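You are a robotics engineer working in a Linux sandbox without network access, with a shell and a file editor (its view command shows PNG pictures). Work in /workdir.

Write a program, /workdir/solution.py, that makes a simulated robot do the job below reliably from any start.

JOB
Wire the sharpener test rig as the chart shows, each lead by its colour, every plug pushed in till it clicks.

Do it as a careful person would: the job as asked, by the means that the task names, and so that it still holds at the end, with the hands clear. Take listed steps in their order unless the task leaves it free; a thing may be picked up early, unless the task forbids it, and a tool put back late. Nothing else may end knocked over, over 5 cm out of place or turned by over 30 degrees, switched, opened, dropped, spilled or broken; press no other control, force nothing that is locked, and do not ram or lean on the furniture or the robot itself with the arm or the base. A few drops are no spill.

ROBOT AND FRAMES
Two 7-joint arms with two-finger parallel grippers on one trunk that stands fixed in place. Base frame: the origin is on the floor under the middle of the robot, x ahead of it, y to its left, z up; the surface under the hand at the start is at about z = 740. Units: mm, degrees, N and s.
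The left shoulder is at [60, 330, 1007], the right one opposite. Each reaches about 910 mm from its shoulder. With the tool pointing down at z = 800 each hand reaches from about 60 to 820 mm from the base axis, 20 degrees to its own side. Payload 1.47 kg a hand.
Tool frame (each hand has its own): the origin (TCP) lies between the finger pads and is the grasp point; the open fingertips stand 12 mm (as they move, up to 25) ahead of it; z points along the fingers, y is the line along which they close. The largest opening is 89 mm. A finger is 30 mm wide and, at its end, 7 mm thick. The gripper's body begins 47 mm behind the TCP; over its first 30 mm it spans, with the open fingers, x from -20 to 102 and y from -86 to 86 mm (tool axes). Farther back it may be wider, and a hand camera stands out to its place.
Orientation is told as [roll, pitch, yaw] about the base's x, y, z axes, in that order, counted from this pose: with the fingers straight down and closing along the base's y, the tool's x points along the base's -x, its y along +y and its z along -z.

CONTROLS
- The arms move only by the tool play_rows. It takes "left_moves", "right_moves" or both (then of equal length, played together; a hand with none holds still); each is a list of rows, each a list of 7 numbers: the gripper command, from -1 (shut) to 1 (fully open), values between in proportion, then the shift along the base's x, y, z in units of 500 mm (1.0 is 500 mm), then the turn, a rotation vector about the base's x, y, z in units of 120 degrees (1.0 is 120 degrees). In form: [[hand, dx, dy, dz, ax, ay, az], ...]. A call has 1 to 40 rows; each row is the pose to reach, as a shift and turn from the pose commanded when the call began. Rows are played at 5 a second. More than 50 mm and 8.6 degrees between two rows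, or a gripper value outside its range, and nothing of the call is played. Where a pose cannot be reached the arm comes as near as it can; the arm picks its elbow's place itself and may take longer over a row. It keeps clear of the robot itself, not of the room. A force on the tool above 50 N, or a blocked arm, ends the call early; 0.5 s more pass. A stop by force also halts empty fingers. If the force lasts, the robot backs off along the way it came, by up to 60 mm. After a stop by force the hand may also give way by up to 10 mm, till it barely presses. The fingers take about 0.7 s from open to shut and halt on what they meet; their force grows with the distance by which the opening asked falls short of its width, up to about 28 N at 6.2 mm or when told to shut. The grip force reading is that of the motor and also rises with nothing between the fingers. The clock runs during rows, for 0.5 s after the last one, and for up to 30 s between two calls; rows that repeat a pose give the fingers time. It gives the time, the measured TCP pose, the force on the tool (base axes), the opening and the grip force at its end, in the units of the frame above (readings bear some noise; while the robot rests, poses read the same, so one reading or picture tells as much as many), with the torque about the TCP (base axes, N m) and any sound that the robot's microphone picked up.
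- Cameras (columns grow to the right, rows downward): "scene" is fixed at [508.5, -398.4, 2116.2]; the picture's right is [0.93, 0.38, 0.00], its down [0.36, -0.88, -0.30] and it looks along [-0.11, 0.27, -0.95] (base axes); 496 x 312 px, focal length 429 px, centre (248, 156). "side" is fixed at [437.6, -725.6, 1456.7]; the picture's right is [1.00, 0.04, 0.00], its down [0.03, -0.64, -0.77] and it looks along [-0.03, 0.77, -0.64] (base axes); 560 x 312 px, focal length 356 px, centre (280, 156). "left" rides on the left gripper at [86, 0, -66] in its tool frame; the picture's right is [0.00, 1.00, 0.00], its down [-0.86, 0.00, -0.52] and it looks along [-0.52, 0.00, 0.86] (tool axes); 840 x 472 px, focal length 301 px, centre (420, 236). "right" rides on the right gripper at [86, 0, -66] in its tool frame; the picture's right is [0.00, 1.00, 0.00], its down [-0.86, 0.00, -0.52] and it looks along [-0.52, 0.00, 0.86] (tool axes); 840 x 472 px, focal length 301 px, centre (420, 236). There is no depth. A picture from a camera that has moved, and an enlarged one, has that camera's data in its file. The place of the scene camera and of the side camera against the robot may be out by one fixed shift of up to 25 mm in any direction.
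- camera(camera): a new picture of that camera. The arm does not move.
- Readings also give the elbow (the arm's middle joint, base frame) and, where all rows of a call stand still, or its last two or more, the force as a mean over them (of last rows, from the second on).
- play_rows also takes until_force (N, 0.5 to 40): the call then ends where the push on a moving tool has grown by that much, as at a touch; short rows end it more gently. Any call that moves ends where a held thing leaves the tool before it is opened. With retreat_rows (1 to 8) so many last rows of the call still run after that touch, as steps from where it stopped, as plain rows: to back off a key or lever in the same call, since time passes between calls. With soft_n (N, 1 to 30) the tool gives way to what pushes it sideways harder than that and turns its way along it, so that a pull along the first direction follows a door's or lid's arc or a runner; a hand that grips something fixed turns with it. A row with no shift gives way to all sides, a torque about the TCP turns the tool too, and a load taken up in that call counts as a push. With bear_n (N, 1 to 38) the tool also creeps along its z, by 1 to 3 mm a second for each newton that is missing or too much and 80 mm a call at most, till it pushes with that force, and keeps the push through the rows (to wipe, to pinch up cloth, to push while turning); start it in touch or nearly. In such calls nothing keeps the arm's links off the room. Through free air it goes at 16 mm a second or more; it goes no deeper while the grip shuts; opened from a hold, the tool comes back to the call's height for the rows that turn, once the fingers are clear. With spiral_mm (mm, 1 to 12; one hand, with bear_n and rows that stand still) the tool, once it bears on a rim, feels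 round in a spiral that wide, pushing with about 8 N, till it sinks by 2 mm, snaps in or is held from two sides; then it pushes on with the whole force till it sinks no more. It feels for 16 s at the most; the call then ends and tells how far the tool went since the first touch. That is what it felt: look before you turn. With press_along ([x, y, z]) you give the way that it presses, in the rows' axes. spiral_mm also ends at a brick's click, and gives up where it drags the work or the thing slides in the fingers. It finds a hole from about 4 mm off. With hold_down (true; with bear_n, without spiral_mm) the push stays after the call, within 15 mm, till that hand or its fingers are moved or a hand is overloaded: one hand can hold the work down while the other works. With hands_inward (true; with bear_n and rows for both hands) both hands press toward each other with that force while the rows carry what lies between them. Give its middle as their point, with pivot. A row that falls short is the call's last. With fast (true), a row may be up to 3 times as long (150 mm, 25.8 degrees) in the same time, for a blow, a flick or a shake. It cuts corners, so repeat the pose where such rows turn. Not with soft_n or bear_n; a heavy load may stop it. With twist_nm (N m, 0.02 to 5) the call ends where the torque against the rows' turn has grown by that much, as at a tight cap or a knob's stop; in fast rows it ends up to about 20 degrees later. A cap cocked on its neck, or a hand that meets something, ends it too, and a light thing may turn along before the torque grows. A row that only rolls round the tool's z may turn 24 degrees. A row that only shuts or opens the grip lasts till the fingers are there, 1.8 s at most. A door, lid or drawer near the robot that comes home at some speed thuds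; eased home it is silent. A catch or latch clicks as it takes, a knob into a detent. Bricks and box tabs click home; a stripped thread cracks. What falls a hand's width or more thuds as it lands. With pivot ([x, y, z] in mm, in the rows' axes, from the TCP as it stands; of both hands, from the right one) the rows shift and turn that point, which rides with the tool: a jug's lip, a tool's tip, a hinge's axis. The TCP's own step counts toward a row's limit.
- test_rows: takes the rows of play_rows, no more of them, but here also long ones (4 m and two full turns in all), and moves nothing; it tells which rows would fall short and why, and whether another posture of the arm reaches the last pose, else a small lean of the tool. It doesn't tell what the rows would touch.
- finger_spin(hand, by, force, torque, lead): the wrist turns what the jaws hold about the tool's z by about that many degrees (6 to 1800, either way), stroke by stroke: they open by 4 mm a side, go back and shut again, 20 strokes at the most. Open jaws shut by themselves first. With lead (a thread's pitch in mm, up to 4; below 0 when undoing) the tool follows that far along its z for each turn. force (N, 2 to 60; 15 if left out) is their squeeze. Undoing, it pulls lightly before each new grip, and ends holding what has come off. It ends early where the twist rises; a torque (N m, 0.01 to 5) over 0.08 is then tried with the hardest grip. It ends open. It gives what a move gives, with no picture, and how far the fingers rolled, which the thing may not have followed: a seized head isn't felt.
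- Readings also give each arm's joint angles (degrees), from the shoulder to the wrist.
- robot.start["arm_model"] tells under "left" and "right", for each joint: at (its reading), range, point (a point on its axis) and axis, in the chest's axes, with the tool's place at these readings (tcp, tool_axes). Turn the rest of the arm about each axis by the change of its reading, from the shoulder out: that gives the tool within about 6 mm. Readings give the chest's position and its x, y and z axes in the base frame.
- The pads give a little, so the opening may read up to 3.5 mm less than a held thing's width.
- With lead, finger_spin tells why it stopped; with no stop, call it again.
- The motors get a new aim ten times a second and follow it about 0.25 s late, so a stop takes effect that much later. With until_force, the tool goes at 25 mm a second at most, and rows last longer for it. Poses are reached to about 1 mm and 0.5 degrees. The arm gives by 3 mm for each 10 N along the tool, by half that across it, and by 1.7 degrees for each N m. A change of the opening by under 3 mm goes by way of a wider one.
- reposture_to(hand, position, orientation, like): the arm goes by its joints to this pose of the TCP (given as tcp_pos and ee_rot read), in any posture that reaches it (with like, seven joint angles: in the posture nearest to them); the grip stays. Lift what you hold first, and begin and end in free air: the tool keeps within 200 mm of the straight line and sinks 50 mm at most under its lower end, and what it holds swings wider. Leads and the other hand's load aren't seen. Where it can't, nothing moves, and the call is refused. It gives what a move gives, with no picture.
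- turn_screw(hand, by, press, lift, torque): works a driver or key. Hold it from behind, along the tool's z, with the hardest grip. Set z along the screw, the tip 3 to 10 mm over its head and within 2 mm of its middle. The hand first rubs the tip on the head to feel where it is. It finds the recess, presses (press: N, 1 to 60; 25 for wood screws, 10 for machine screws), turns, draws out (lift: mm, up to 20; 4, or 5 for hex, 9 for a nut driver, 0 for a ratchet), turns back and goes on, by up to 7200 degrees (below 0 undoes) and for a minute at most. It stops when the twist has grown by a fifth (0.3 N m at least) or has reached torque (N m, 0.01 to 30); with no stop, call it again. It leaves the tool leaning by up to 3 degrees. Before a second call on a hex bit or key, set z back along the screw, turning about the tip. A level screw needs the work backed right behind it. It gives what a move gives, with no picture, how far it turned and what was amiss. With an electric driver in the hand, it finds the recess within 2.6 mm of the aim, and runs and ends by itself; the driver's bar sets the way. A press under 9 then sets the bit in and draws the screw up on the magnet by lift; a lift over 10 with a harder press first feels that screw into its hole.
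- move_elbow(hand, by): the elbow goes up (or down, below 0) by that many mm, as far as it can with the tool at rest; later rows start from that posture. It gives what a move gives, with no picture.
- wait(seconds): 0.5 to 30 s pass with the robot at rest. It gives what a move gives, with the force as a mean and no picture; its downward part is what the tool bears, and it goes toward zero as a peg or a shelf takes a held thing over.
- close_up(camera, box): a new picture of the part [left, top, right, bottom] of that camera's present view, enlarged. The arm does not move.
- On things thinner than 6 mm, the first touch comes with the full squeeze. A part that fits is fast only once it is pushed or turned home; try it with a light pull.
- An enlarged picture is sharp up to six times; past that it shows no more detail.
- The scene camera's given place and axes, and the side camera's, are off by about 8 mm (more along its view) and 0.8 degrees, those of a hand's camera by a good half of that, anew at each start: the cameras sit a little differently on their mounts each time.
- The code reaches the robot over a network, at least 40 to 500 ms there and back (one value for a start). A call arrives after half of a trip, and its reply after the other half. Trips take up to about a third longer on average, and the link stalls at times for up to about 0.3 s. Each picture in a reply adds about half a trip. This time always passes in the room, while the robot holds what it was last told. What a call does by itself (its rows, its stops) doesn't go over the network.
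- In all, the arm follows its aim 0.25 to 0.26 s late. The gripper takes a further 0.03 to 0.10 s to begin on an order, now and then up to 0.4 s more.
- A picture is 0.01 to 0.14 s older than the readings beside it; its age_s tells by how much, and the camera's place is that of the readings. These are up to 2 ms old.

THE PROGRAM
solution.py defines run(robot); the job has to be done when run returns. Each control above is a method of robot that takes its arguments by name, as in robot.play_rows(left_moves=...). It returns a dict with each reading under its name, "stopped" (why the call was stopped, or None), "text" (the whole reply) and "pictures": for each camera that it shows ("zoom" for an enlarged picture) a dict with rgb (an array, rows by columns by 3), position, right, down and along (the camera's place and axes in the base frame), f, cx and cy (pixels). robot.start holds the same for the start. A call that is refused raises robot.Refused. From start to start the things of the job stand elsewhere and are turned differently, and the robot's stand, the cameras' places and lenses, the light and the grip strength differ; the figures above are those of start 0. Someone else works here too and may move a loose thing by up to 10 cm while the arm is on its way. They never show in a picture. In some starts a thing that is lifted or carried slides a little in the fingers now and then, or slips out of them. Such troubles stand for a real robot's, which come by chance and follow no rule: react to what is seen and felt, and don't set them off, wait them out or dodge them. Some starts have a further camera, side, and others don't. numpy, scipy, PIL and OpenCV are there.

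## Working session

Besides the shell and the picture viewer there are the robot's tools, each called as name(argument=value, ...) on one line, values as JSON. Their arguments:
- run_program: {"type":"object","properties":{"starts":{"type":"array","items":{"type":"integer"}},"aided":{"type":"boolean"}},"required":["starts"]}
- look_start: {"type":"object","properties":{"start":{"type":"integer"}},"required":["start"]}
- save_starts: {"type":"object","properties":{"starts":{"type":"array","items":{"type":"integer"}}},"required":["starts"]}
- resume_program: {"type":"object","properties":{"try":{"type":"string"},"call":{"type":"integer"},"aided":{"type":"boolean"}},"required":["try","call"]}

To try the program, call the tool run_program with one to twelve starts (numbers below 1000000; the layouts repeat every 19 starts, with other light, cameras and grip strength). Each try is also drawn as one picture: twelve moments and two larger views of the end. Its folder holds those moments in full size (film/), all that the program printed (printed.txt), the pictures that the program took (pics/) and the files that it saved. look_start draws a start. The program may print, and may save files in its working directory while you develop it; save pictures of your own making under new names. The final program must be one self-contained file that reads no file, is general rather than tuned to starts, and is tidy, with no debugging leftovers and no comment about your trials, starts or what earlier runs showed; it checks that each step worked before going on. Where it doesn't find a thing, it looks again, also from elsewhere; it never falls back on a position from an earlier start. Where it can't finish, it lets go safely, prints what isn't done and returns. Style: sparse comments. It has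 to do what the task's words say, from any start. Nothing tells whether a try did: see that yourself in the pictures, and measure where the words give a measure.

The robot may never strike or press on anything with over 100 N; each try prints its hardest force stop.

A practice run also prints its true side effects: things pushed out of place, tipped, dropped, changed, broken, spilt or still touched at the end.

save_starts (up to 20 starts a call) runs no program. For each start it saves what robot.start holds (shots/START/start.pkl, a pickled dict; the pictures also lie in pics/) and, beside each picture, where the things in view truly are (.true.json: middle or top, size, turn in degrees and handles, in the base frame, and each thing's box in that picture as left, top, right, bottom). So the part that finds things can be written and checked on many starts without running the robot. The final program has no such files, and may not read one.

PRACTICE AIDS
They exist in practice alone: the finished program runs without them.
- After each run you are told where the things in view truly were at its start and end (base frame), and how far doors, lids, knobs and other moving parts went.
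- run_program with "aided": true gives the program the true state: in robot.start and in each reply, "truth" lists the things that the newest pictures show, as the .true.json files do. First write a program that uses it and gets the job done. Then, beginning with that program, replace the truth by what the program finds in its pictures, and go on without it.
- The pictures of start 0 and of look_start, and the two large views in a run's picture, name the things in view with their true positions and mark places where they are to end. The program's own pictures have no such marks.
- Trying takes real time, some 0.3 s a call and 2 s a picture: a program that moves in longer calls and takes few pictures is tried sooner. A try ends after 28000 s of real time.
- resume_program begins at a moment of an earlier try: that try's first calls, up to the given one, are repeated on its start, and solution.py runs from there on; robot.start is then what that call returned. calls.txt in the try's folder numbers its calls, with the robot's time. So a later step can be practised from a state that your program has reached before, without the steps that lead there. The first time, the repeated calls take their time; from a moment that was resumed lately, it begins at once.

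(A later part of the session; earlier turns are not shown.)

```bash
cd /workdir; cat src/b_motion.py; cat devrec.py
```

```text
def tool_axes(tilt, yaw):
    return turn([0, 0, yaw]) @ turn([0, -tilt, 0]) @ np.diag([-1.0, 1.0, -1.0])


def fingertips_at(point, tilt, yaw):
    return np.r_[point - FINGER_REACH * tool_axes(tilt, yaw)[:, 2], tilt, yaw]


def shifted(pose, vector):
    return pose + np.r_[vector, 0, 0]


def carried(pose, plug, goal):
    """Where a hand at this pose ends if it takes the plug to the goal."""
    angle = wrap(goal.yaw - plug.yaw)
    return np.r_[goal.centre + turn([0, 0, angle]) @ (pose[:3] - plug.centre), pose[3], pose[4] + angle]


def between(poses, step, swing):
    """The poses along a chain of straight moves, at most `step` mm and `swing` degrees apart."""
    chain = []
    for a, b in zip(poses, poses[1:]):
        count = int(np.ceil(max(np.linalg.norm(b[:3] - a[:3]) / step, np.linalg.norm(b[3:] - a[3:]) / swing, 1)))
        chain += [a + (b - a) * (k + 1) / count for k in range(count)]
    return chain


class Arm:
    def __init__(self, robot, hand):
        self.robot, self.hand = robot, hand
        self.side = 1 if hand == 'right' else -1
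        self.shoulder = np.array(robot.start['arm_model'][hand]['point'][0]) + robot.start['chest position']
        self.mount, self.white, self.opening = np.zeros(6), None, 89
        self.parked = self.clicked = False
        self.note(robot.start)

    def note(self, reply):
        """Takes in a call's readings; False if the call was stopped or fell short."""
        self.position = np.array(reply[f'{self.hand}_tcp_pos'], float)
        rotation = Rotation.from_euler('xyz', reply[f'{self.hand}_ee_rot'], degrees=True).as_matrix()
        self.axes = rotation @ tool_axes(0, 0)
        self.width = reply[f'{self.hand}_grip_width']
        self.force = np.array(reply[f'{self.hand}_wrist_force'], float)
        self.clicked |= 'snap' in str(reply.get('heard'))
        return not reply.get('stopped') and not any('out of reach' in key for key in reply)

    @property
    def pose(self):
        back = self.axes[:, 0]
        return np.r_[self.position, np.degrees([np.arcsin(-back[2]), np.arctan2(-back[1], -back[0])])]

    @property
    def grip(self):
        return 2 * self.opening / 89 - 1

    def stretch(self, pose):
        return np.linalg.norm(pose[:2] - self.shoulder[:2])

    def bearing(self, pose):
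        return self.side * np.degrees(np.arctan2(*(pose[1::-1] - self.shoulder[1::-1])))

    def winding(self, poses):
        """How far the tool is turned outward from the arm's line at each pose; the wrist ends near 0 and 360."""
        angles = np.array([self.bearing(pose) - self.side * pose[4] for pose in poses])
        return angles - 360 * ((angles[0] + 40) // 360)

    def strain(self, poses):
        """How awkward the poses are for this arm; infinite if they are beyond it."""
        stretch, winding = np.array([self.stretch(pose) for pose in poses]), self.winding(poses)
        if stretch.min() < 250 or stretch.max() > 770 or winding.min() < -28 or winding.max() > 315:
            return np.inf
        return max(stretch.max() - 620, 0) + max(340 - stretch.min(), 0) + 3 * max(20 - winding.min(), 0)

    def postures(self, poses):
        """Joint angles with the elbow up and swung out, the likelier first; swung out, the wrist winds further."""
        bearing, winding = self.bearing(poses[0]), self.winding(poses)
        up = [bearing, 10, 0, 120, 0, 60, max(winding[0] - 180, -170)]
        out = [bearing + 90, -45, -75, 120, -45, 85, winding[0] - 140]
        return [out, up] if winding.min() < 22 else [up, out]

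    def above(self, pose):
        """A pose at travelling height over this one, drawn in to an easy reach."""
        place = self.shoulder[:2] + (pose[:2] - self.shoulder[:2]) * min(1, 650 / self.stretch(pose))
        return np.r_[place, max(pose[2], TRAVEL_Z), pose[3:]]

    def unwound(self, poses):
        """The poses from the present one on, the first reached by the shorter turn."""
        here = self.pose
        wound = 360 * round((poses[0][4] - here[4]) / 360)
        return [here] + [np.array(pose, float) - [0, 0, 0, 0, wound] for pose in poses]

    def rows(self, chain):
        rows, last = [], np.zeros(3)
        for pose in chain:
            twist = Rotation.from_matrix(tool_axes(*pose[3:]) @ self.axes.T).as_rotvec(degrees=True)
            if np.linalg.norm(twist - last) > 180:
                twist *= 1 - 360 / np.linalg.norm(twist)
            last = twist
            rows.append([self.grip, *((pose[:3] - self.position) / 500).tolist(), *(twist / 120).tolist()])
        return rows

    def play(self, rows, **options):
        return self.note(self.robot.play_rows(**{f'{self.hand}_moves': rows}, **options))

    def reaches(self, poses):
        reply = self.robot.test_rows(**{f'{self.hand}_moves': self.rows(between(self.unwound(poses), 250, 40))})
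        return not any('fall short' in key for key in reply)

    def move(self, poses, speed=220, **options):
        """Goes through the poses in straight lines; False if it was stopped or fell short."""
        chain = between(self.unwound(poses), speed / 5, 8)
        return all(self.play(self.rows(chain[i:i + 40]), **options) for i in range(0, len(chain), 40))

    def shift(self, vector, speed, **options):
        """Shifts the commanded pose, so that a load on the tool is kept."""
        count = int(np.clip(np.ceil(np.linalg.norm(vector) * 5 / speed), 1, 40))
        return self.play([[self.grip, *(vector * (k + 1) / count / 500).tolist(), 0, 0, 0] for k in range(count)],
                         **options)

    def set_opening(self, opening):
        self.opening = opening
        self.play([[self.grip, 0, 0, 0, 0, 0, 0]])

    def reposture(self, pose, like):
        self.parked = False
        try:
            return self.note(self.robot.reposture_to(
                hand=self.hand, position=pose[:3].tolist(), like=[float(angle) for angle in like],
                orientation=[0.0, float(-pose[3]), float(wrap(pose[4]))]))
        except self.robot.Refused:
            return False

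    def rise(self):
        if self.position[2] < TRAVEL_Z - 20:
            self.move([shifted(self.pose, 50 * UP + 8 * self.axes[:, 0]), self.above(self.pose)])

    def travel(self, pose):
        self.rise()
        return any(self.reposture(pose, like) for like in self.postures([pose]))

    def park(self):
        self.parked = self.parked or self.travel(np.array([300, -560 * self.side, 1120, 0, -90.0 * self.side]))

    def picture(self):
        return self.robot.camera(camera=self.hand)['pictures'][self.hand]

    def view(self, bench_points):
        view = View(self.picture(), self.mount, self.white)
        view.balance(bench_points)
        self.white = view.white
        return view

    def close_up(self, point, size):
        """An enlarged view, `size` pixels high, round a point."""
        lens = self.robot.start['pictures'][self.hand]
        local = (self.axes.T @ (point - self.position) - CAMERA_PLACE) @ CAMERA_AXES - self.mount[:3]
        height, width = lens['rgb'].shape[:2]
        half = np.array([size * width / height, size]) / 2
        middle = np.clip(lens['f'] * local[:2] / local[2] + [lens['cx'], lens['cy']], half, [width, height] - half)
        reply = self.robot.close_up(camera=self.hand, box=[int(edge) for edge in (*(middle - half), *(middle + half))])
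        return View(reply['pictures']['zoom'], self.mount, self.white)


def move_together(robot, goals):
    """Moves both arms at once, each in a straight line to its pose."""
    ends = {arm: arm.unwound([pose]) for arm, pose in goals.items()}
    count = max(len(between(pair, 44, 8)) for pair in ends.values())
    reply = robot.play_rows(**{f'{arm.hand}_moves': arm.rows([a + (b - a) * (k + 1) / count for k in range(count)])
                               for arm, (a, b) in ends.items()})
    for arm in goals:
        arm.note(reply)


import pickle as _pickle, time as _time, traceback as _tb
np.set_printoptions(precision=1, suppress=True, linewidth=200)
_run = run
_NOW = [0.0, 0]
def _fmt(x):
    if isinstance(x, Move): return f'Move({x.cost:.0f} {x.arm.hand} s{x.socket} {_fmt(x.plug)} grip {x.grip} spot {_fmt(x.spot)})'
    if isinstance(x, Plug): return f'<{x.centre} y{x.yaw:.0f} p{x.pitch:.1f}>'
    if isinstance(x, Arm): return x.hand
    if isinstance(x, (list, tuple)): return '[' + ', '.join(map(_fmt, x)) + ']'
    if isinstance(x, (View, Rig)): return '.'
    if isinstance(x, float): return f'{x:.2f}'
    return str(x)
def _trace(name):
    f = getattr(Job, name)
    def g(self, *a, **k):
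        r = f(self, *a, **k)
        arm = self.arm
        if name == 'look_for_moves':
            print(f'--- {_NOW[0]:.0f}s #{_NOW[1]} home {sorted(self.home)} out', {s: round(float(self.rig.local(p.centre)[0] - 15), 1) for s, p in sorted(self.in_socket.items())}, len(self.views), 'views')
            for m in r[:4]: print('      ', _fmt(m))
        else:
            print(f'{_NOW[0]:.0f}s #{_NOW[1]} {name}', _fmt(a) if name in ('approach',) else '', '->', _fmt(r), '| at', arm.pose, 'w', arm.width, 'F', arm.force)
        return r
    setattr(Job, name, g)
for _n in ('survey', 'read_chart', 'look_for_moves', 'approach', 'take_hold', 'carry', 'held_plug', 'enter', 'push_home', 'set_down'): _trace(_n)
_find = find_plugs
def find_plugs(views, rig, colour, seated):
    r = _find(views, rig, colour, seated); print('     found', colour, _fmt(r), [round(float(likeness(views, colour, p)), 2) for p in r]); return r
class _Rec:
    def __init__(s, robot):
        s._r = robot; s.start = robot.start; s.Refused = robot.Refused; s.log = []; s.t0 = _time.time()
    def __getattr__(s, name):
        def call(**kw):
            _NOW[1] += 1
            try:
                r = getattr(s._r, name)(**kw)
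            except s.Refused as e:
                s.log.append((name, kw, ('refused', str(e)), _time.time() - s.t0)); print('REFUSED', name, kw if name != 'play_rows' else '', str(e)[:200]); raise
            s.log.append((name, kw, r, _time.time() - s.t0))
            _NOW[0] = r.get('time_s', _NOW[0])
            odd = {k: str(v)[:230] for k, v in r.items() if v and (k in ('stopped', 'heard') or 'short' in k or 'reach' in k)}
            if odd: print(f'        #{_NOW[1]}', name, odd)
            return r
        return call
def run(robot):
    rec = _Rec(robot)
    try:
        _run(rec)
    except Exception:
        print(_tb.format_exc())
    finally:
        print('real', round(_time.time() - rec.t0))
        _pickle.dump((robot.start, rec.log), open('log.pkl', 'wb'))
```

```bash
cd /workdir; cat src/c_job.py
```

```text
def body_grip(plug):
    """The grip for plugging in: the fingers end behind the plug's shoulder and lean the wrist off the panels."""
    return fingertips_at(plug.station(-4.5) - 2.4 * UP, TILT, plug.yaw)


@dataclass
class Move:
    """A way to take a plug to its socket or, with a `spot`, to lay it down where it is easier to take."""
    cost: float
    arm: Arm
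    socket: int
    plug: Plug
    grip: np.ndarray
    spot: Plug = None


class Job:
    def __init__(self, robot):
        self.robot = robot
        self.arms = [Arm(robot, 'left'), Arm(robot, 'right')]
        self.arm = self.arms[1]
        self.rig = self.chart = None
        self.views, self.in_socket, self.home, self.failures = [], {}, set(), []

    def run(self):
        self.survey()
        self.read_chart()
        for _ in range(45):
            moves = self.look_for_moves()
            if len(self.home) == SOCKETS:
                return
            move = next((move for move in moves if self.approach(move)), None)
            if move is None:
                raise Trouble('no plug that is still loose can be seen and reached')
            if not self.perform(move):
                self.failures.append(move.grip[:3])
        raise Trouble('too many attempts failed')

    # Getting to know the rig

    def survey(self):
        for x, y, z, tilt in ((360, 200, 1020, 28), (420, 240, 1060, 24), (330, 170, 1090, 18)):
            waiting = self.arms
            for _ in range(2):
                waiting = [arm for arm in waiting if not arm.travel(np.array([x, -y * arm.side, z, tilt, 0.0]))]
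            shots = [(arm.hand, arm.picture()) for arm in self.arms]
            sockets = find_sockets([View(picture) for _, picture in shots])
            if sockets is None:
                continue
            self.rig = Rig(sockets)
            for stand in ((110, 140, 20, 30), (130, 130, 36, 10), (140, 320, 32, 0)):
                self.face_rig(*stand)
                shots += [(arm.hand, arm.picture()) for arm in self.arms]
            result = calibrate(shots, sockets)
            if result is not None:
                self.rig, mounts = result
                for arm, (_, picture) in zip(self.arms, shots):
                    view = View(picture, mounts[arm.hand])
                    view.balance(self.bench_points)
                    arm.mount, arm.white = mounts[arm.hand], view.white
                return
        raise Trouble('the sockets were not found')

    @property
    def bench_points(self):
        return self.rig.at(grid(np.arange(30, 290, 10), np.arange(-320, 400, 10), [0])[:, :, 0])

    def face_rig(self, gap, height, tilt, splay, aside=0):
        middle = np.clip(self.rig.origin[1] - 15, -35, 65) + aside - self.rig.origin[1]
        move_together(self.robot, {arm: np.r_[self.rig.at([gap, middle - 165 * arm.side, height]), tilt,
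                                              self.rig.yaw - splay * arm.side] for arm in self.arms})

    def read_chart(self):
        for stand in ((140, 360, 30, 5, 50), (170, 380, 36, 5, -50), (120, 400, 20, 10, 0), None):
            for arm in self.arms:
                self.chart = read_chart(arm.close_up(self.rig.at([-270, 0, 130]), 200), self.rig)
                if self.chart is not None:
                    return
            if stand is not None:
                self.face_rig(*stand)
        raise Trouble('the chart could not be read')

    # Looking

    def take_turn(self, arm):
        for other in self.arms:
            if other is not arm:
                other.park()
        self.arm = arm

    def look(self, arm, back):
        self.take_turn(arm)
        for y in sorted((30 * arm.side, -230 * arm.side), key=lambda y: abs(y - arm.position[1])):
            arm.travel(np.r_[self.rig.at([124 + back, y - self.rig.origin[1], 320]), -8, self.rig.yaw])
            self.views.append(arm.view(self.bench_points))
        for socket, colour in enumerate(self.chart):
            views = showing(self.views, self.rig.seated(socket))
            if views:
                self.in_socket[socket] = plug = plug_in_socket(views, self.rig, colour, socket)
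                if plug is None or self.rig.local(plug.centre)[0] > SHOULDER + 3:
                    self.home.discard(socket)
        self.in_socket = {socket: plug for socket, plug in self.in_socket.items() if plug is not None}

    def look_for_moves(self):
        """The moves that are open, best first; looks from more places while there is no good one."""
        self.views, moves = [], []
        order = sorted(self.arms, key=lambda arm: arm is not self.arm)
        for count, (arm, back) in enumerate([(order[0], 0), (order[1], 0), (order[1], 80), (order[0], 80)], 1):
            self.look(arm, back)
            if len(self.home) == SOCKETS:
                if all(showing(self.views, plug) for plug in self.in_socket.values()):
                    break
                continue
            moves = sorted(self.moves(lay=count > 1), key=lambda move: move.cost)
            if moves and (count > 1 or moves[0].cost < 400):
                break
        return moves

    # Choosing

    def clearance(self, pose):
        """The room between the gripper and the instruments."""
        gap, _, height = self.rig.local(pose[:3] + GRIPPER @ tool_axes(*pose[3:]).T).T
        return gap[height < BOX_HEIGHT + 10].min(initial=np.inf)

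    def crowded(self, views, places, colour, plug=None):
        """Where the other leads lie at or hang over these places on the bench."""
        wired = {self.chart[socket] for socket in self.in_socket}
        return np.any([occupied(views, self.rig, places, other, other in wired, plug)
                       for other in COLOURS if other != colour], 0)

    def patch(self, point, yaw, along, across):
        axes = np.array([heading(yaw), heading(yaw + 90)])
        return np.r_[point[:2], self.rig.bench] + grid(along, across) @ axes

    def hindrance(self, views, grip, colour, plug):
        """The share of the fingers' footprint that is taken; infinite if the gripper has no room there."""
        for other in self.in_socket.values():
            ahead, aside, _ = ((other.station(np.array([10, TAIL])) - grip[:3]) @ turn([0, 0, grip[4]])).T
            if ((-125 < ahead) & (ahead < 28) & (abs(aside) < 38)).any():
                return np.inf
        if self.clearance(grip) < 5:
            return np.inf
        across = np.arange(-18, 19, 2)
        places = self.patch(grip[:3] + FINGER_REACH * tool_axes(*grip[3:])[:, 2], grip[4], np.arange(-16, 17, 2), across)
        own = occupied(views, self.rig, places, colour, False, plug) & (abs(across) > 9)
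        return (own | self.crowded(views, places, colour, plug)).mean()

    def moves(self, lay):
        for socket, plug in self.in_socket.items():
            if socket not in self.home:
                yield from self.by_either_arm(0, socket, plug, body_grip(plug))
        for colour in COLOURS:
            sockets = [socket for socket in range(SOCKETS) if self.chart[socket] == colour]
            empty = [socket for socket in sockets if socket not in self.in_socket]
            seated = [self.in_socket[socket] for socket in sockets if socket in self.in_socket]
            plugs = find_plugs(self.views, self.rig, colour, seated) if empty else []
            for i, plug in enumerate(plugs):
                socket = empty[i] if len(plugs) == len(empty) else min(
                    empty, key=lambda socket: np.linalg.norm(self.rig.sockets[socket] - plug.centre))
                cost = 0 if seated else 150 + self.upset(socket, plugs[1 - i]) if len(plugs) == 2 else 400
                grip = body_grip(plug)
                yield from self.by_either_arm(cost + penalty(self.hindrance(self.views, grip, colour, plug)),
                                              socket, plug, grip)
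                if lay:
                    yield from self.laying_moves(socket, plug)

    def upset(self, socket, partner):
        """What it costs to plug in here first, given where the lead's other plug lies."""
        outward = 1 if socket == self.chart.index(self.chart[socket]) else -1
        apart = outward * (self.rig.across[socket] - self.rig.local(partner.centre)[1])
        return 2 * max(80 - apart, 0) + 0.4 * max(apart - 220, 0)

    def by_either_arm(self, cost, socket, plug, grip, spot=None):
        end = carried(grip, plug, spot or self.rig.seated(socket))
        cost += 300 * sum(np.linalg.norm(grip[:3] - place) < 10 for place in self.failures)
        for arm in self.arms:
            total = cost + arm.strain([grip, end]) + 30 * (arm is not self.arm)
            if total < np.inf:
                yield Move(total, arm, socket, plug, grip, spot)

    def laying_moves(self, socket, plug):
        colour = self.chart[socket]
        holds = [(0, plug.station(0), plug.yaw), (20, plug.station(33), plug.yaw)]
        holds += [(10 + 15 * i, point, yaw)
                  for i, (point, yaw) in enumerate(trace_cable(self.views, self.rig, colour, plug))]
        spot = self.free_spot(socket, plug)
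        for cost, point, yaw in holds:
            for flip in (0, 180):
                grip = fingertips_at(np.r_[point[:2], self.rig.bench + 1], 0, yaw + flip)
                if self.clearance(carried(grip, plug, spot)) > 5:
                    yield from self.by_either_arm(600 + cost + penalty(self.hindrance(self.views, grip, colour, plug)),
                                                  socket, plug, grip, spot)

    def free_spot(self, socket, plug):
        """A clear place for a plug to lie, near to its socket and within the cable's reach."""
        colour, cell = self.chart[socket], 3
        coordinates = grid(np.arange(40, 310, cell), np.arange(self.rig.across[-1] - 40, self.rig.across[0] + 120, cell),
                           [0])[:, :, 0]
        places = self.rig.at(coordinates)
        taken = self.crowded(self.views, places, colour).astype(np.float32)
        cost = 4000 * cv2.blur(taken, (50 // cell, 70 // cell)) + 1500 * cv2.blur(taken, (80 // cell, 110 // cell))
        cost += 0.5 * np.linalg.norm(places - self.rig.sockets[socket], axis=-1)
        cost += 0.2 * np.linalg.norm(places - plug.centre, axis=-1)
        for other, seated in self.in_socket.items():
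            if self.chart[other] == colour:
                apart = np.linalg.norm(places + TAIL * self.rig.inward - seated.station(TAIL), axis=-1)
                cost += 20 * np.maximum(apart - 0.7 * CABLE_LENGTH, 0)
                cost += 5 * np.maximum(70 - abs(coordinates[..., 1] - self.rig.across[other]), 0)
        gap, across = coordinates[..., 0], coordinates[..., 1]
        cost[(gap < 120) | (gap > 240) | (across < self.rig.across[-1])] = np.inf
        return Plug(places[np.unravel_index(cost.argmin(), cost.shape)] + PLUG_RADIUS * UP, self.rig.yaw)

    # Acting

    def route(self, start, end, gap):
        """From one low pose to another, over the other leads and at least `gap` from the instruments."""
        def high(pose, least):
            now, across, _ = self.rig.local(pose[:3])
            return np.r_[self.rig.at([max(now, least), across, CARRY_HEIGHT]), pose[3:]]

        poses = [high(start, 85), high(end, gap), high(end, 0)]
        poses = poses[:1] + between(poses, 400, 32)
        return [shifted(pose, min(self.clearance(pose) - 12, 0) * self.rig.inward) for pose in poses] + [end]

    def destination(self, move):
        return carried(move.grip, move.plug, move.spot or self.rig.seated(move.socket, 43))

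    def approach(self, move):
        """Brings the hand high over the plug, in a posture from which the whole move can be played."""
        arm, end = move.arm, carried(move.grip, move.plug, move.spot or self.rig.seated(move.socket, -7))
        path = [shifted(move.grip, 80 * UP), move.grip, *self.route(move.grip, self.destination(move), 120), end]
        self.take_turn(arm)
        arm.rise()
        return any(arm.reposture(arm.above(move.grip), like) and arm.reaches(path)
                   for like in arm.postures([move.grip, end]))

    def perform(self, move):
        arm, colour = move.arm, self.chart[move.socket]
        if not self.take_hold(move):
            return self.let_go(arm)
        if move.socket in self.in_socket:
            return self.let_go(arm, self.push_home(arm, move.socket, carried(move.grip, move.plug,
                                                                             self.rig.seated(move.socket))))
        if not self.carry(move):
            return self.set_down(move, None)
        if move.spot is not None:
            return self.set_down(move, move.spot)
        seat = self.enter(arm, colour, move.socket)
        if seat is None:
            return self.set_down(move, None)
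        return self.let_go(arm, self.push_home(arm, move.socket, seat))

    def take_hold(self, move):
        """Checks from close by that the plug still lies there, then grips it."""
        arm, colour = move.arm, self.chart[move.socket]
        arm.opening = OPENING
        if not arm.move([shifted(move.grip, 80 * UP)]):
            return False
        view = arm.view(self.bench_points)
        if showing([view], move.plug):
            score, plug = match_plug(view, view.tints[colour], move.plug, 8)
            if score < 0.7 and move.spot is None:
                return False
            if score > 0.7:
                plug = fit_plug([view], colour, plug, np.array([3, 3, 0.2, 5, 0.2]))[0]
                move.grip, move.plug = carried(move.grip, move.plug, plug), plug
        lowest = self.rig.bench + 1 + FINGER_REACH * np.cos(np.radians(move.grip[3])) + 15 * np.sin(np.radians(move.grip[3]))
        if move.grip[2] < lowest + 1.5:
            move.grip[2] = lowest
        if not arm.move([shifted(move.grip, 20 * UP)], 120):
            return False
        arm.move([move.grip], 20, until_force=5)
        if arm.position[2] > move.grip[2] + 4:
            return False
        arm.set_opening(0)
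        return 0.8 < arm.width < 16 if move.spot is not None else 12 < arm.width < 15.5

    def carry(self, move):
        arm, colour = move.arm, self.chart[move.socket]
        under = self.patch(move.plug.centre, move.plug.yaw, np.arange(SHOULDER, PIN_TIP + 8, 2), np.arange(-6, 7, 2))
        back = 40 if self.crowded(self.views, under, colour).any() else 4
        start = shifted(move.grip, 6 * UP - back * heading(move.plug.yaw))
        start = shifted(start, min(self.clearance(start) - 5, 0) * self.rig.inward)
        anchored = any(self.chart[socket] == colour for socket in self.in_socket)
        end = shifted(self.destination(move), 15 * UP * (move.spot is not None))
        width = arm.width
        arrived = arm.move([start, *self.route(start, end, 85 if anchored else 120)], 130)
        return arrived and arm.width > width - 3.5

    def set_down(self, move, spot):
        """Lays the plug on the bench; without a spot, on a clear one, and the move counts as failed."""
        arm = move.arm
        move.spot = spot or self.free_spot(move.socket, self.rig.seated(move.socket))
        end = self.destination(move)
        if arm.width > 0.8 and (spot is not None or arm.move(self.route(arm.pose, shifted(end, 30 * UP), 85), 130)):
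            arm.move([shifted(end, 1.5 * UP)], 25, until_force=4)
        return self.let_go(arm, spot is not None)

    def let_go(self, arm, worked=False):
        if arm.opening == 0:
            arm.set_opening(OPENING)
        arm.rise()
        return worked

    def held_plug(self, arm, colour):
        """The plug as it sits in the fingers, or None."""
        yaw = arm.pose[4]
        offset = arm.axes @ tool_axes(TILT, 0).T @ -body_grip(Plug(np.zeros(3), 0))[:3]
        view = arm.close_up(arm.position + offset + 3 * heading(yaw), 140)
        level = arm.pose[3] - TILT
        for pitches in ([0], range(-35, 36, 7)):
            score, plug = max((match_plug(view, view.tints[colour], Plug(arm.position + offset, yaw, level + pitch), 7)
                               for pitch in pitches), key=first)
            plug, share = fit_plug([view], colour, plug, np.array([3, 0.3, 0.3, 0.3, 15]), (3, 2, 1.2))
            if score > 0.8 and share > 0.4:
                return plug
        return None

    def enter(self, arm, colour, socket):
        """Feels the pin into the socket; gives the pose at which the plug will be home, or None."""
        inward = self.rig.inward
        for aside, higher in ((0, 0), (0, 0), (0, -2), (0, 2), (2, 0), (-2, 0)):
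            plug = self.held_plug(arm, colour)
            if plug is None:
                return None
            level = arm.pose[3] - plug.pitch
            tilt = np.clip(level, TILT - 1, TILT + 10)
            tip = tool_axes(tilt, self.rig.yaw) @ arm.axes.T @ (plug.station(PIN_TIP) - arm.position)
            if abs(level - tilt) > 8 or tip @ inward < 52:
                return None
            mouth = np.r_[self.rig.sockets[socket] + aside * self.rig.left + higher * UP - tip, tilt, self.rig.yaw]
            arm.move([shifted(mouth, -6 * inward), shifted(mouth, 11 * inward)], 12, until_force=6)
            if (arm.position - mouth[:3]) @ inward > 6:
                return shifted(mouth, (PIN_TIP - SHOULDER) * inward)
            if not arm.move([shifted(mouth, -13 * inward)], 40):
                return None
        return None

    def push_home(self, arm, socket, seat):
        inward = self.rig.inward
        arm.clicked = False
        arm.shift(((seat[:3] - arm.position) @ inward + 7) * inward, 20, until_force=24)
        if not arm.clicked:
            arm.shift(12 * inward, 12, until_force=np.clip(32 + arm.force @ inward, 5, 32))
        arm.shift(min(arm.force @ inward, 0) / 2 * inward, 25)
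        if arm.clicked:
            self.home.add(socket)
            self.in_socket[socket] = self.rig.seated(socket)
        return arm.clicked

    def finish(self):
        for arm in self.arms:
            self.let_go(arm)


def penalty(hindrance):
    return 0 if hindrance < 0.01 else 900 + 2000 * hindrance


def run(robot):
    job = Job(robot)
    try:
        job.run()
    except (Trouble, robot.Refused) as trouble:
        missing = [f'{socket + 1}' for socket in range(SOCKETS) if socket not in job.home]
        print(f'Not done, {trouble}. Sockets without a plug clicked home, counted from the left: {", ".join(missing)}')
    job.finish()
```

```bash
cd /workdir; ls runs/011_start2 runs/011_start2/pics | head -30; cut -c1-220 runs/011_start2/printed.txt | head -120
```

```text
runs/011_start2:
calls.txt
film
film.png
log.pkl
pics
printed.txt
solution.py

runs/011_start2/pics:
000_left.json
000_left.png
000_right.json
000_right.png
000_scene.json
000_scene.png
000_side.json
000_side.png
003_left.json
003_left.png
004_right.json
004_right.png
007_left.json
007_left.png
008_right.json
008_right.png
010_left.json
010_left.png
011_right.json
011_right.png
11s #13 survey  -> None | at [ 389.1 -163.6 1059.9   32.    -1.3] w 88.9 F [-0.5 -0.7 -0.6]
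11s #14 read_chart  -> None | at [ 389.1 -163.6 1059.9   32.    -1.3] w 88.9 F [-0.5 -0.7 -0.6]
     found red [<[419.6 121.1 745.6] y11 p-0.3>, <[438.8  12.4 745.8] y11 p-0.2>] [0.99, 0.99]
     found yellow [<[402.9 321.9 746.6] y17 p-0.0>, <[435.6 217.2 745.4] y18 p-0.9>] [0.98, 0.98]
     found green [<[ 462.7 -239.9  746.9] y-4 p0.2>, <[ 453.9 -349.8  746.9] y-5 p0.2>] [0.99, 0.99]
     found blue [<[455.  -75.1 746.6] y5 p1.0>, <[ 464.1 -184.7  746.8] y5 p1.4>] [0.99, 0.99]
--- 22s #19 home [] out {} 2 views
       Move(150 right s5 <[455.  -75.1 746.6] y5 p1.0> grip [444.5 -76.  768.4  14.    4.9] spot None)
       Move(165 right s7 <[ 464.1 -184.7  746.8] y5 p1.4> grip [ 453.6 -185.7  768.6   14.     5.3] spot None)
       Move(180 left s5 <[455.  -75.1 746.6] y5 p1.0> grip [444.5 -76.  768.4  14.    4.9] spot None)
       Move(187 left s0 <[419.6 121.1 745.6] y11 p-0.3> grip [409.2 119.1 767.5  14.   10.8] spot None)
27s #21 approach [Move(150 right s5 <[455.  -75.1 746.6] y5 p1.0> grip [444.5 -76.  768.4  14.    4.9] spot None)] -> True | at [444.7 -75.8 999.9  13.9   5. ] w 88.9 F [ 0.5  0.7 -0.7]
33s #26 take_hold  -> True | at [443.7 -75.8 768.3  13.8   5.3] w 13.8 F [ 0.2 -0.6  0.5]
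36s #27 carry  -> True | at [456.4 -30.6 806.8  14.    0.3] w 13.8 F [-0.2 -0.6 -0.3]
36s #28 held_plug  -> None | at [456.4 -30.6 806.8  14.    0.3] w 13.8 F [-0.2 -0.6 -0.3]
36s #28 enter  -> None | at [456.4 -30.6 806.8  14.    0.3] w 13.8 F [-0.2 -0.6 -0.3]
44s #32 set_down  -> False | at [393.8 -40.5 999.6  14.2  -0.1] w 20.2 F [0.5 0.  0. ]
     found red [<[419.3 120.8 746.7] y11 p-0.4>, <[438.4  12.4 746.7] y11 p0.0>] [0.99, 0.99]
     found yellow [<[402.6 321.8 746.6] y17 p-0.0>, <[435.3 217.  746.3] y18 p-0.8>] [0.98, 0.98]
     found green [<[ 462.5 -239.7  747.7] y-4 p0.0>, <[ 453.6 -349.4  747.7] y-5 p-0.2>] [0.99, 0.99]
     found blue [<[407.2 -39.4 747.4] y6 p0.7>, <[ 463.2 -178.9  747.5] y-11 p0.8>] [0.99, 0.99]
--- 48s #36 home [] out {} 2 views
       Move(150 right s5 <[407.2 -39.4 747.4] y6 p0.7> grip [396.7 -40.6 769.2  14.    6.3] spot None)
       Move(159 right s7 <[ 463.2 -178.9  747.5] y-11 p0.8> grip [ 452.9 -176.8  769.3   14.   -11.4] spot None)
       Move(180 left s5 <[407.2 -39.4 747.4] y6 p0.7> grip [396.7 -40.6 769.2  14.    6.3] spot None)
       Move(187 left s0 <[419.3 120.8 746.7] y11 p-0.4> grip [409.  118.8 768.6  14.   10.8] spot None)
53s #38 approach [Move(150 right s5 <[407.2 -39.4 747.4] y6 p0.7> grip [396.7 -40.6 769.2  14.    6.3] spot None)] -> True | at [396.5 -40.4 999.8  14.1   6.2] w 20.2 F [-0.2 -0.4  0.1]
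58s #43 take_hold  -> True | at [397.1 -40.2 768.6  13.7   6.3] w 13.9 F [-0.3 -0.4 -0.5]
61s #44 carry  -> True | at [457.8 -30.3 806.5  14.   -0.1] w 13.9 F [-0.7  0.6 -0.3]
61s #45 held_plug  -> None | at [457.8 -30.3 806.5  14.   -0.1] w 13.9 F [-0.7  0.6 -0.3]
61s #45 enter  -> None | at [457.8 -30.3 806.5  14.   -0.1] w 13.9 F [-0.7  0.6 -0.3]
69s #49 set_down  -> False | at [ 393.9  -40.5 1000.2   13.9   -0.1] w 20.0 F [ 0.2  0.3 -0.2]
     found red [<[419.5 121.2 746.4] y11 p-0.8>, <[438.5  12.6 746.9] y11 p-0.2>] [0.99, 0.99]
     found yellow [<[403.1 322.4 746.6] y17 p-0.0>, <[435.4 217.3 746.4] y18 p-0.6>] [0.98, 0.99]
     found green [<[ 462.7 -239.6  747.7] y-4 p-0.2>, <[ 454.1 -349.4  747.6] y-5 p-0.3>] [0.99, 0.99]
     found blue [<[406.1 -38.8 747.2] y5 p0.2>, <[ 462.6 -176.9  747.6] y-12 p0.7>] [0.99, 0.99]
--- 73s #53 home [] out {} 2 views
       Move(159 right s7 <[ 462.6 -176.9  747.6] y-12 p0.7> grip [ 452.3 -174.7  769.4   14.   -12.3] spot None)
       Move(187 left s0 <[419.5 121.2 746.4] y11 p-0.8> grip [409.1 119.1 768.3  14.   11.2] spot None)
       Move(209 left s4 <[435.4 217.3 746.4] y18 p-0.6> grip [425.3 214.1 768.3  14.   17.6] spot None)
       Move(211 right s0 <[419.5 121.2 746.4] y11 p-0.8> grip [409.1 119.1 768.3  14.   11.2] spot None)
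77s #55 approach [Move(159 right s7 <[ 462.6 -176.9  747.6] y-12 p0.7> grip [ 452.3 -174.7  769.4   14.   -12.3] spot None)] -> True | at [ 452.4 -175.2 1000.2   13.8  -12.1] w 20.0 F [ 0.2 -0.3 -0.5]
83s #60 take_hold  -> True | at [ 453.3 -174.5  768.6   13.9  -12.4] w 13.8 F [-1.   0.  -0.3]
85s #61 carry  -> True | at [ 457.5 -195.8  806.1   14.1   -0. ] w 13.8 F [0.8 0.2 0.1]
85s #62 held_plug  -> <[ 475.1 -195.7  780.2] y0 p5.6> | at [ 457.5 -195.8  806.1   14.1   -0. ] w 13.8 F [0.8 0.2 0.1]
88s #63 enter  -> [ 493.5 -196.   807.3   13.     0. ] | at [ 472.9 -195.5  806.5   12.9    0. ] w 13.8 F [-2.8 -0.1  0.4]
        #65 play_rows {'heard': 'snap'}
93s #66 push_home  -> True | at [ 504.2 -195.3  804.1   12.3    0.2] w 13.8 F [ 0.   2.7 -4.6]
     found red [<[419.8 121.7 745.1] y11 p-1.1>, <[438.8  12.7 745.5] y11 p0.0>] [0.99, 0.99]
     found yellow [<[403.4 322.8 746.6] y17 p-0.0>, <[435.7 218.1 744.7] y17 p-1.0>] [0.98, 0.98]
     found green [<[ 462.9 -239.9  746.6] y-4 p0.3>, <[ 454.  -349.8  746.7] y-5 p-0.3>] [0.99, 0.99]
     found blue [<[409.9 -40.8 746.4] y35 p-0.2>] [0.98]
--- 100s #72 home [7] out {7: 1.6} 2 views
       Move(187 left s0 <[419.8 121.7 745.1] y11 p-1.1> grip [409.5 119.7 767.   14.   11.1] spot None)
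       Move(209 left s4 <[435.7 218.1 744.7] y17 p-1.0> grip [425.6 214.9 766.6  14.   17.5] spot None)
       Move(211 right s0 <[419.8 121.7 745.1] y11 p-1.1> grip [409.5 119.7 767.   14.   11.1] spot None)
       Move(216 right s4 <[435.7 218.1 744.7] y17 p-1.0> grip [425.6 214.9 766.6  14.   17.5] spot None)
109s #75 approach [Move(187 left s0 <[419.8 121.7 745.1] y11 p-1.1> grip [409.5 119.7 767.   14.   11.1] spot None)] -> True | at [409.6 119.5 999.9  13.9  11.1] w 88.8 F [0.2 0.4 0.2]
115s #80 take_hold  -> True | at [410.8 119.4 768.   14.2  10.1] w 14.2 F [ 0.3 -0.2  1.3]
118s #81 carry  -> True | at [457.1 189.9 807.6  14.1   0.1] w 14.2 F [-0.1  0.2 -0.9]
118s #82 held_plug  -> <[476.1 187.1 780.4] y-0 p6.8> | at [457.1 189.9 807.6  14.1   0.1] w 14.2 F [-0.1  0.2 -0.9]
121s #83 enter  -> [492.2 192.5 807.7  13.    0. ] | at [471.6 192.2 808.   13.1   0.1] w 14.2 F [-0.5  0.6 -0.3]
        #85 play_rows {'heard': 'snap'}
126s #86 push_home  -> True | at [502.2 190.4 806.4  12.6  -0.4] w 14.2 F [-1.5 -4.1 -3.6]
     found red [<[439.5  18.6 746.6] y-31 p0.0>] [0.99]
     found yellow [<[402.6 322.6 746.4] y17 p0.1>, <[434.3 217.5 747. ] y17 p0.5>] [0.99, 0.98]
     found green [<[ 463.5 -241.   743.9] y-7 p-3.8>, <[ 453.6 -348.8  746.6] y-5 p-0.0>] [0.86, 0.99]
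     found blue [<[409.3 -41.5 744.5] y35 p-0.4>] [0.98]
--- 133s #92 home [0, 7] out {0: 0.4, 7: 1.4} 2 views
       Move(34 left s2 <[439.5  18.6 746.6] y-31 p0.0> grip [430.5  24.  768.5  14.  -30.9] spot None)
       Move(46 right s2 <[439.5  18.6 746.6] y-31 p0.0> grip [430.5  24.  768.5  14.  -30.9] spot None)
       Move(245 right s3 <[ 463.5 -241.   743.9] y-7 p-3.8> grip [ 453.  -239.8  766.1   14.    -6.6] spot None)
       Move(286 left s3 <[ 463.5 -241.   743.9] y-7 p-3.8> grip [ 453.  -239.8  766.1   14.    -6.6] spot None)
138s #94 approach [Move(34 left s2 <[439.5  18.6 746.6] y-31 p0.0> grip [430.5  24.  768.5  14.  -30.9] spot None)] -> True | at [430.4  23.5 999.8  14.1 -31. ] w 20.0 F [ 0.9 -0.8  0.1]
        #98 play_rows {'stopped': "stopped in row 6 (left hand): the force on the tool changed by as much as was asked; the commanded pose now lies on the row's line, as far along as the tool got"}
145s #99 take_hold  -> True | at [431.   23.9 768.1  13.9 -30.4] w 14.0 F [ 0.  -0.3  0.5]
148s #100 carry  -> True | at [457.4 129.4 806.1  14.1  -0.4] w 14.0 F [-1.1 -0.5  0.6]
148s #101 held_plug  -> <[479.2 126.8 778.5] y-0 p7.4> | at [457.4 129.4 806.1  14.1  -0.4] w 14.0 F [-1.1 -0.5  0.6]
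151s #102 enter  -> [489.5 132.1 807.7  13.    0. ] | at [470.4 131.8 807.6  13.    0. ] w 14.0 F [-0.4  0.5  0.3]
        #104 play_rows {'heard': 'snap'}
155s #105 push_home  -> True | at [499.7 130.2 806.9  12.8  -0.4] w 13.5 F [ 0.1 -4.5 -3.8]
     found yellow [<[402.2 322.4 747. ] y17 p0.5>, <[434.3 217.2 746.7] y17 p1.7>] [0.99, 0.89]
     found green [<[ 463.  -240.1  744.9] y-7 p-3.7>, <[ 453.4 -348.3  746.6] y-5 p-0.0>] [0.85, 0.99]
     found blue [<[408.8 -41.1 745.6] y35 p-0.1>] [0.98]
--- 162s #111 home [0, 2, 7] out {0: 0.7, 2: 0.8, 7: 1.8} 2 views
       Move(243 right s3 <[ 463.  -240.1  744.9] y-7 p-3.7> grip [ 452.6 -238.8  767.    14.    -6.9] spot None)
       Move(284 left s3 <[ 463.  -240.1  744.9] y-7 p-3.7> grip [ 452.6 -238.8  767.    14.    -6.9] spot None)
       Move(300 left s5 <[408.8 -41.1 745.6] y35 p-0.1> grip [400.2 -47.2 767.5  14.   35. ] spot None)
       Move(376 right s5 <[408.8 -41.1 745.6] y35 p-0.1> grip [400.2 -47.2 767.5  14.   35. ] spot None)
172s #114 approach [Move(243 right s3 <[ 463.  -240.1  744.9] y-7 p-3.7> grip [ 452.6 -238.8  767.    14.    -6.9] spot None)] -> True | at [ 452.4 -239.4  999.6   13.8   -7. ] w 20.1 F [ 0.5 -0.4  0. ]
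178s #119 take_hold  -> True | at [ 455.6 -239.9  769.1   14.2   -4.1] w 13.7 F [ 0.6  1.4 -0.6]
182s #120 carry  -> True | at [457.5  31.1 807.2  13.8  -0.1] w 13.7 F [-0.5  0.6 -0.8]
182s #121 held_plug  -> <[473.8  31.2 779.6] y-0 p6.1> | at [457.5  31.1 807.2  13.8  -0.1] w 13.7 F [-0.5  0.6 -0.8]
185s #122 enter  -> [494.5  29.9 808.2  13.    0. ] | at [475.4  28.9 808.5  12.8  -0. ] w 13.7 F [-1.7  1.4 -0.1]
        #124 play_rows {'heard': 'snap'}
190s #125 push_home  -> True | at [503.7  29.8 807.2  12.5   0.1] w 13.7 F [-1.3  3.5 -3.6]
     found yellow [<[402.7 321.9 746.6] y17 p-0.0>, <[436.3 218.3 744.8] y20 p-5.3>] [0.98, 0.9]
     found green [<[ 388.5 -210.9  749.2] y-65 p-2.0>] [0.85]
     found blue [<[414.3 -38.8 746.4] y43 p1.9>] [0.97]
--- 200s #131 home [0, 2, 3, 7] out {0: -0.4, 2: -0.2, 3: 1.8, 7: 1.7} 2 views
       Move(30 left s5 <[414.3 -38.8 746.4] y43 p1.9> grip [406.5 -45.9 768.1  14.   42.6] spot None)
       Move(70 right s5 <[414.3 -38.8 746.4] y43 p1.9> grip [406.5 -45.9 768.1  14.   42.6] spot None)
       Move(526 left s1 <[402.7 321.9 746.6] y17 p-0.0> grip [392.7 318.7 768.5  14.   17.4] spot None)
       Move(596 right s1 <[402.7 321.9 746.6] y17 p-0.0> grip [392.7 318.7 768.5  14.   17.4] spot None)
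209s #134 approach [Move(30 left s5 <[414.3 -38.8 746.4] y43 p1.9> grip [406.5 -45.9 768.1  14.   42.6] spot None)] -> True | at [406.  -46.1 999.4  14.1  42.6] w 20.0 F [ 0.  -1.  -0.3]
215s #139 take_hold  -> True | at [406.2 -44.8 768.9  14.1  42. ] w 13.9 F [0.6 1.  0.4]
218s #140 carry  -> True | at [457.5 -28.6 807.1  14.1   0.6] w 13.9 F [-0.1 -0.2 -0.8]
218s #141 held_plug  -> None | at [457.5 -28.6 807.1  14.1   0.6] w 13.9 F [-0.1 -0.2 -0.8]
218s #141 enter  -> None | at [457.5 -28.6 807.1  14.1   0.6] w 13.9 F [-0.1 -0.2 -0.8]
227s #145 set_down  -> False | at [ 393.4  -76.3 1000.1   14.     0.3] w 20.1 F [ 0.2 -1.1  0.5]
     found yellow [<[402.3 321.8 747.7] y17 p0.5>, <[434.8 217.  747.5] y17 p1.9>] [0.99, 0.9]
     found green [<[ 388.  -204.4  747.8] y-72 p-0.6>] [0.97]
     found blue [<[404.1 -71.7 746.9] y25 p-1.1>] [0.99]
--- 231s #149 home [0, 2, 3, 7] out {0: 0.5, 2: 0.7, 3: 1.4, 7: 1.3} 2 views
       Move(0 left s5 <[404.1 -71.7 746.9] y25 p-1.1> grip [394.5 -76.2 768.8  14.   25.4] spot None)
       Move(55 right s5 <[404.1 -71.7 746.9] y25 p-1.1> grip [394.5 -76.2 768.8  14.   25.4] spot None)
       Move(496 left s1 <[402.3 321.8 747.7] y17 p0.5> grip [392.2 318.8 769.5  14.   16.9] spot None)
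       Move(624 right s1 <[402.3 321.8 747.7] y17 p0.5> grip [392.2 318.8 769.5  14.   16.9] spot None)
236s #151 approach [Move(0 left s5 <[404.1 -71.7 746.9] y25 p-1.1> grip [394.5 -76.2 768.8  14.   25.4] spot None)] -> True | at [395.3 -75.6 999.9  14.   25.2] w 20.1 F [ 0.9 -1.2  0.3]
242s #156 take_hold  -> True | at [396.2 -76.  768.5  13.8  25.4] w 14.2 F [0.3 0.3 0.3]
```

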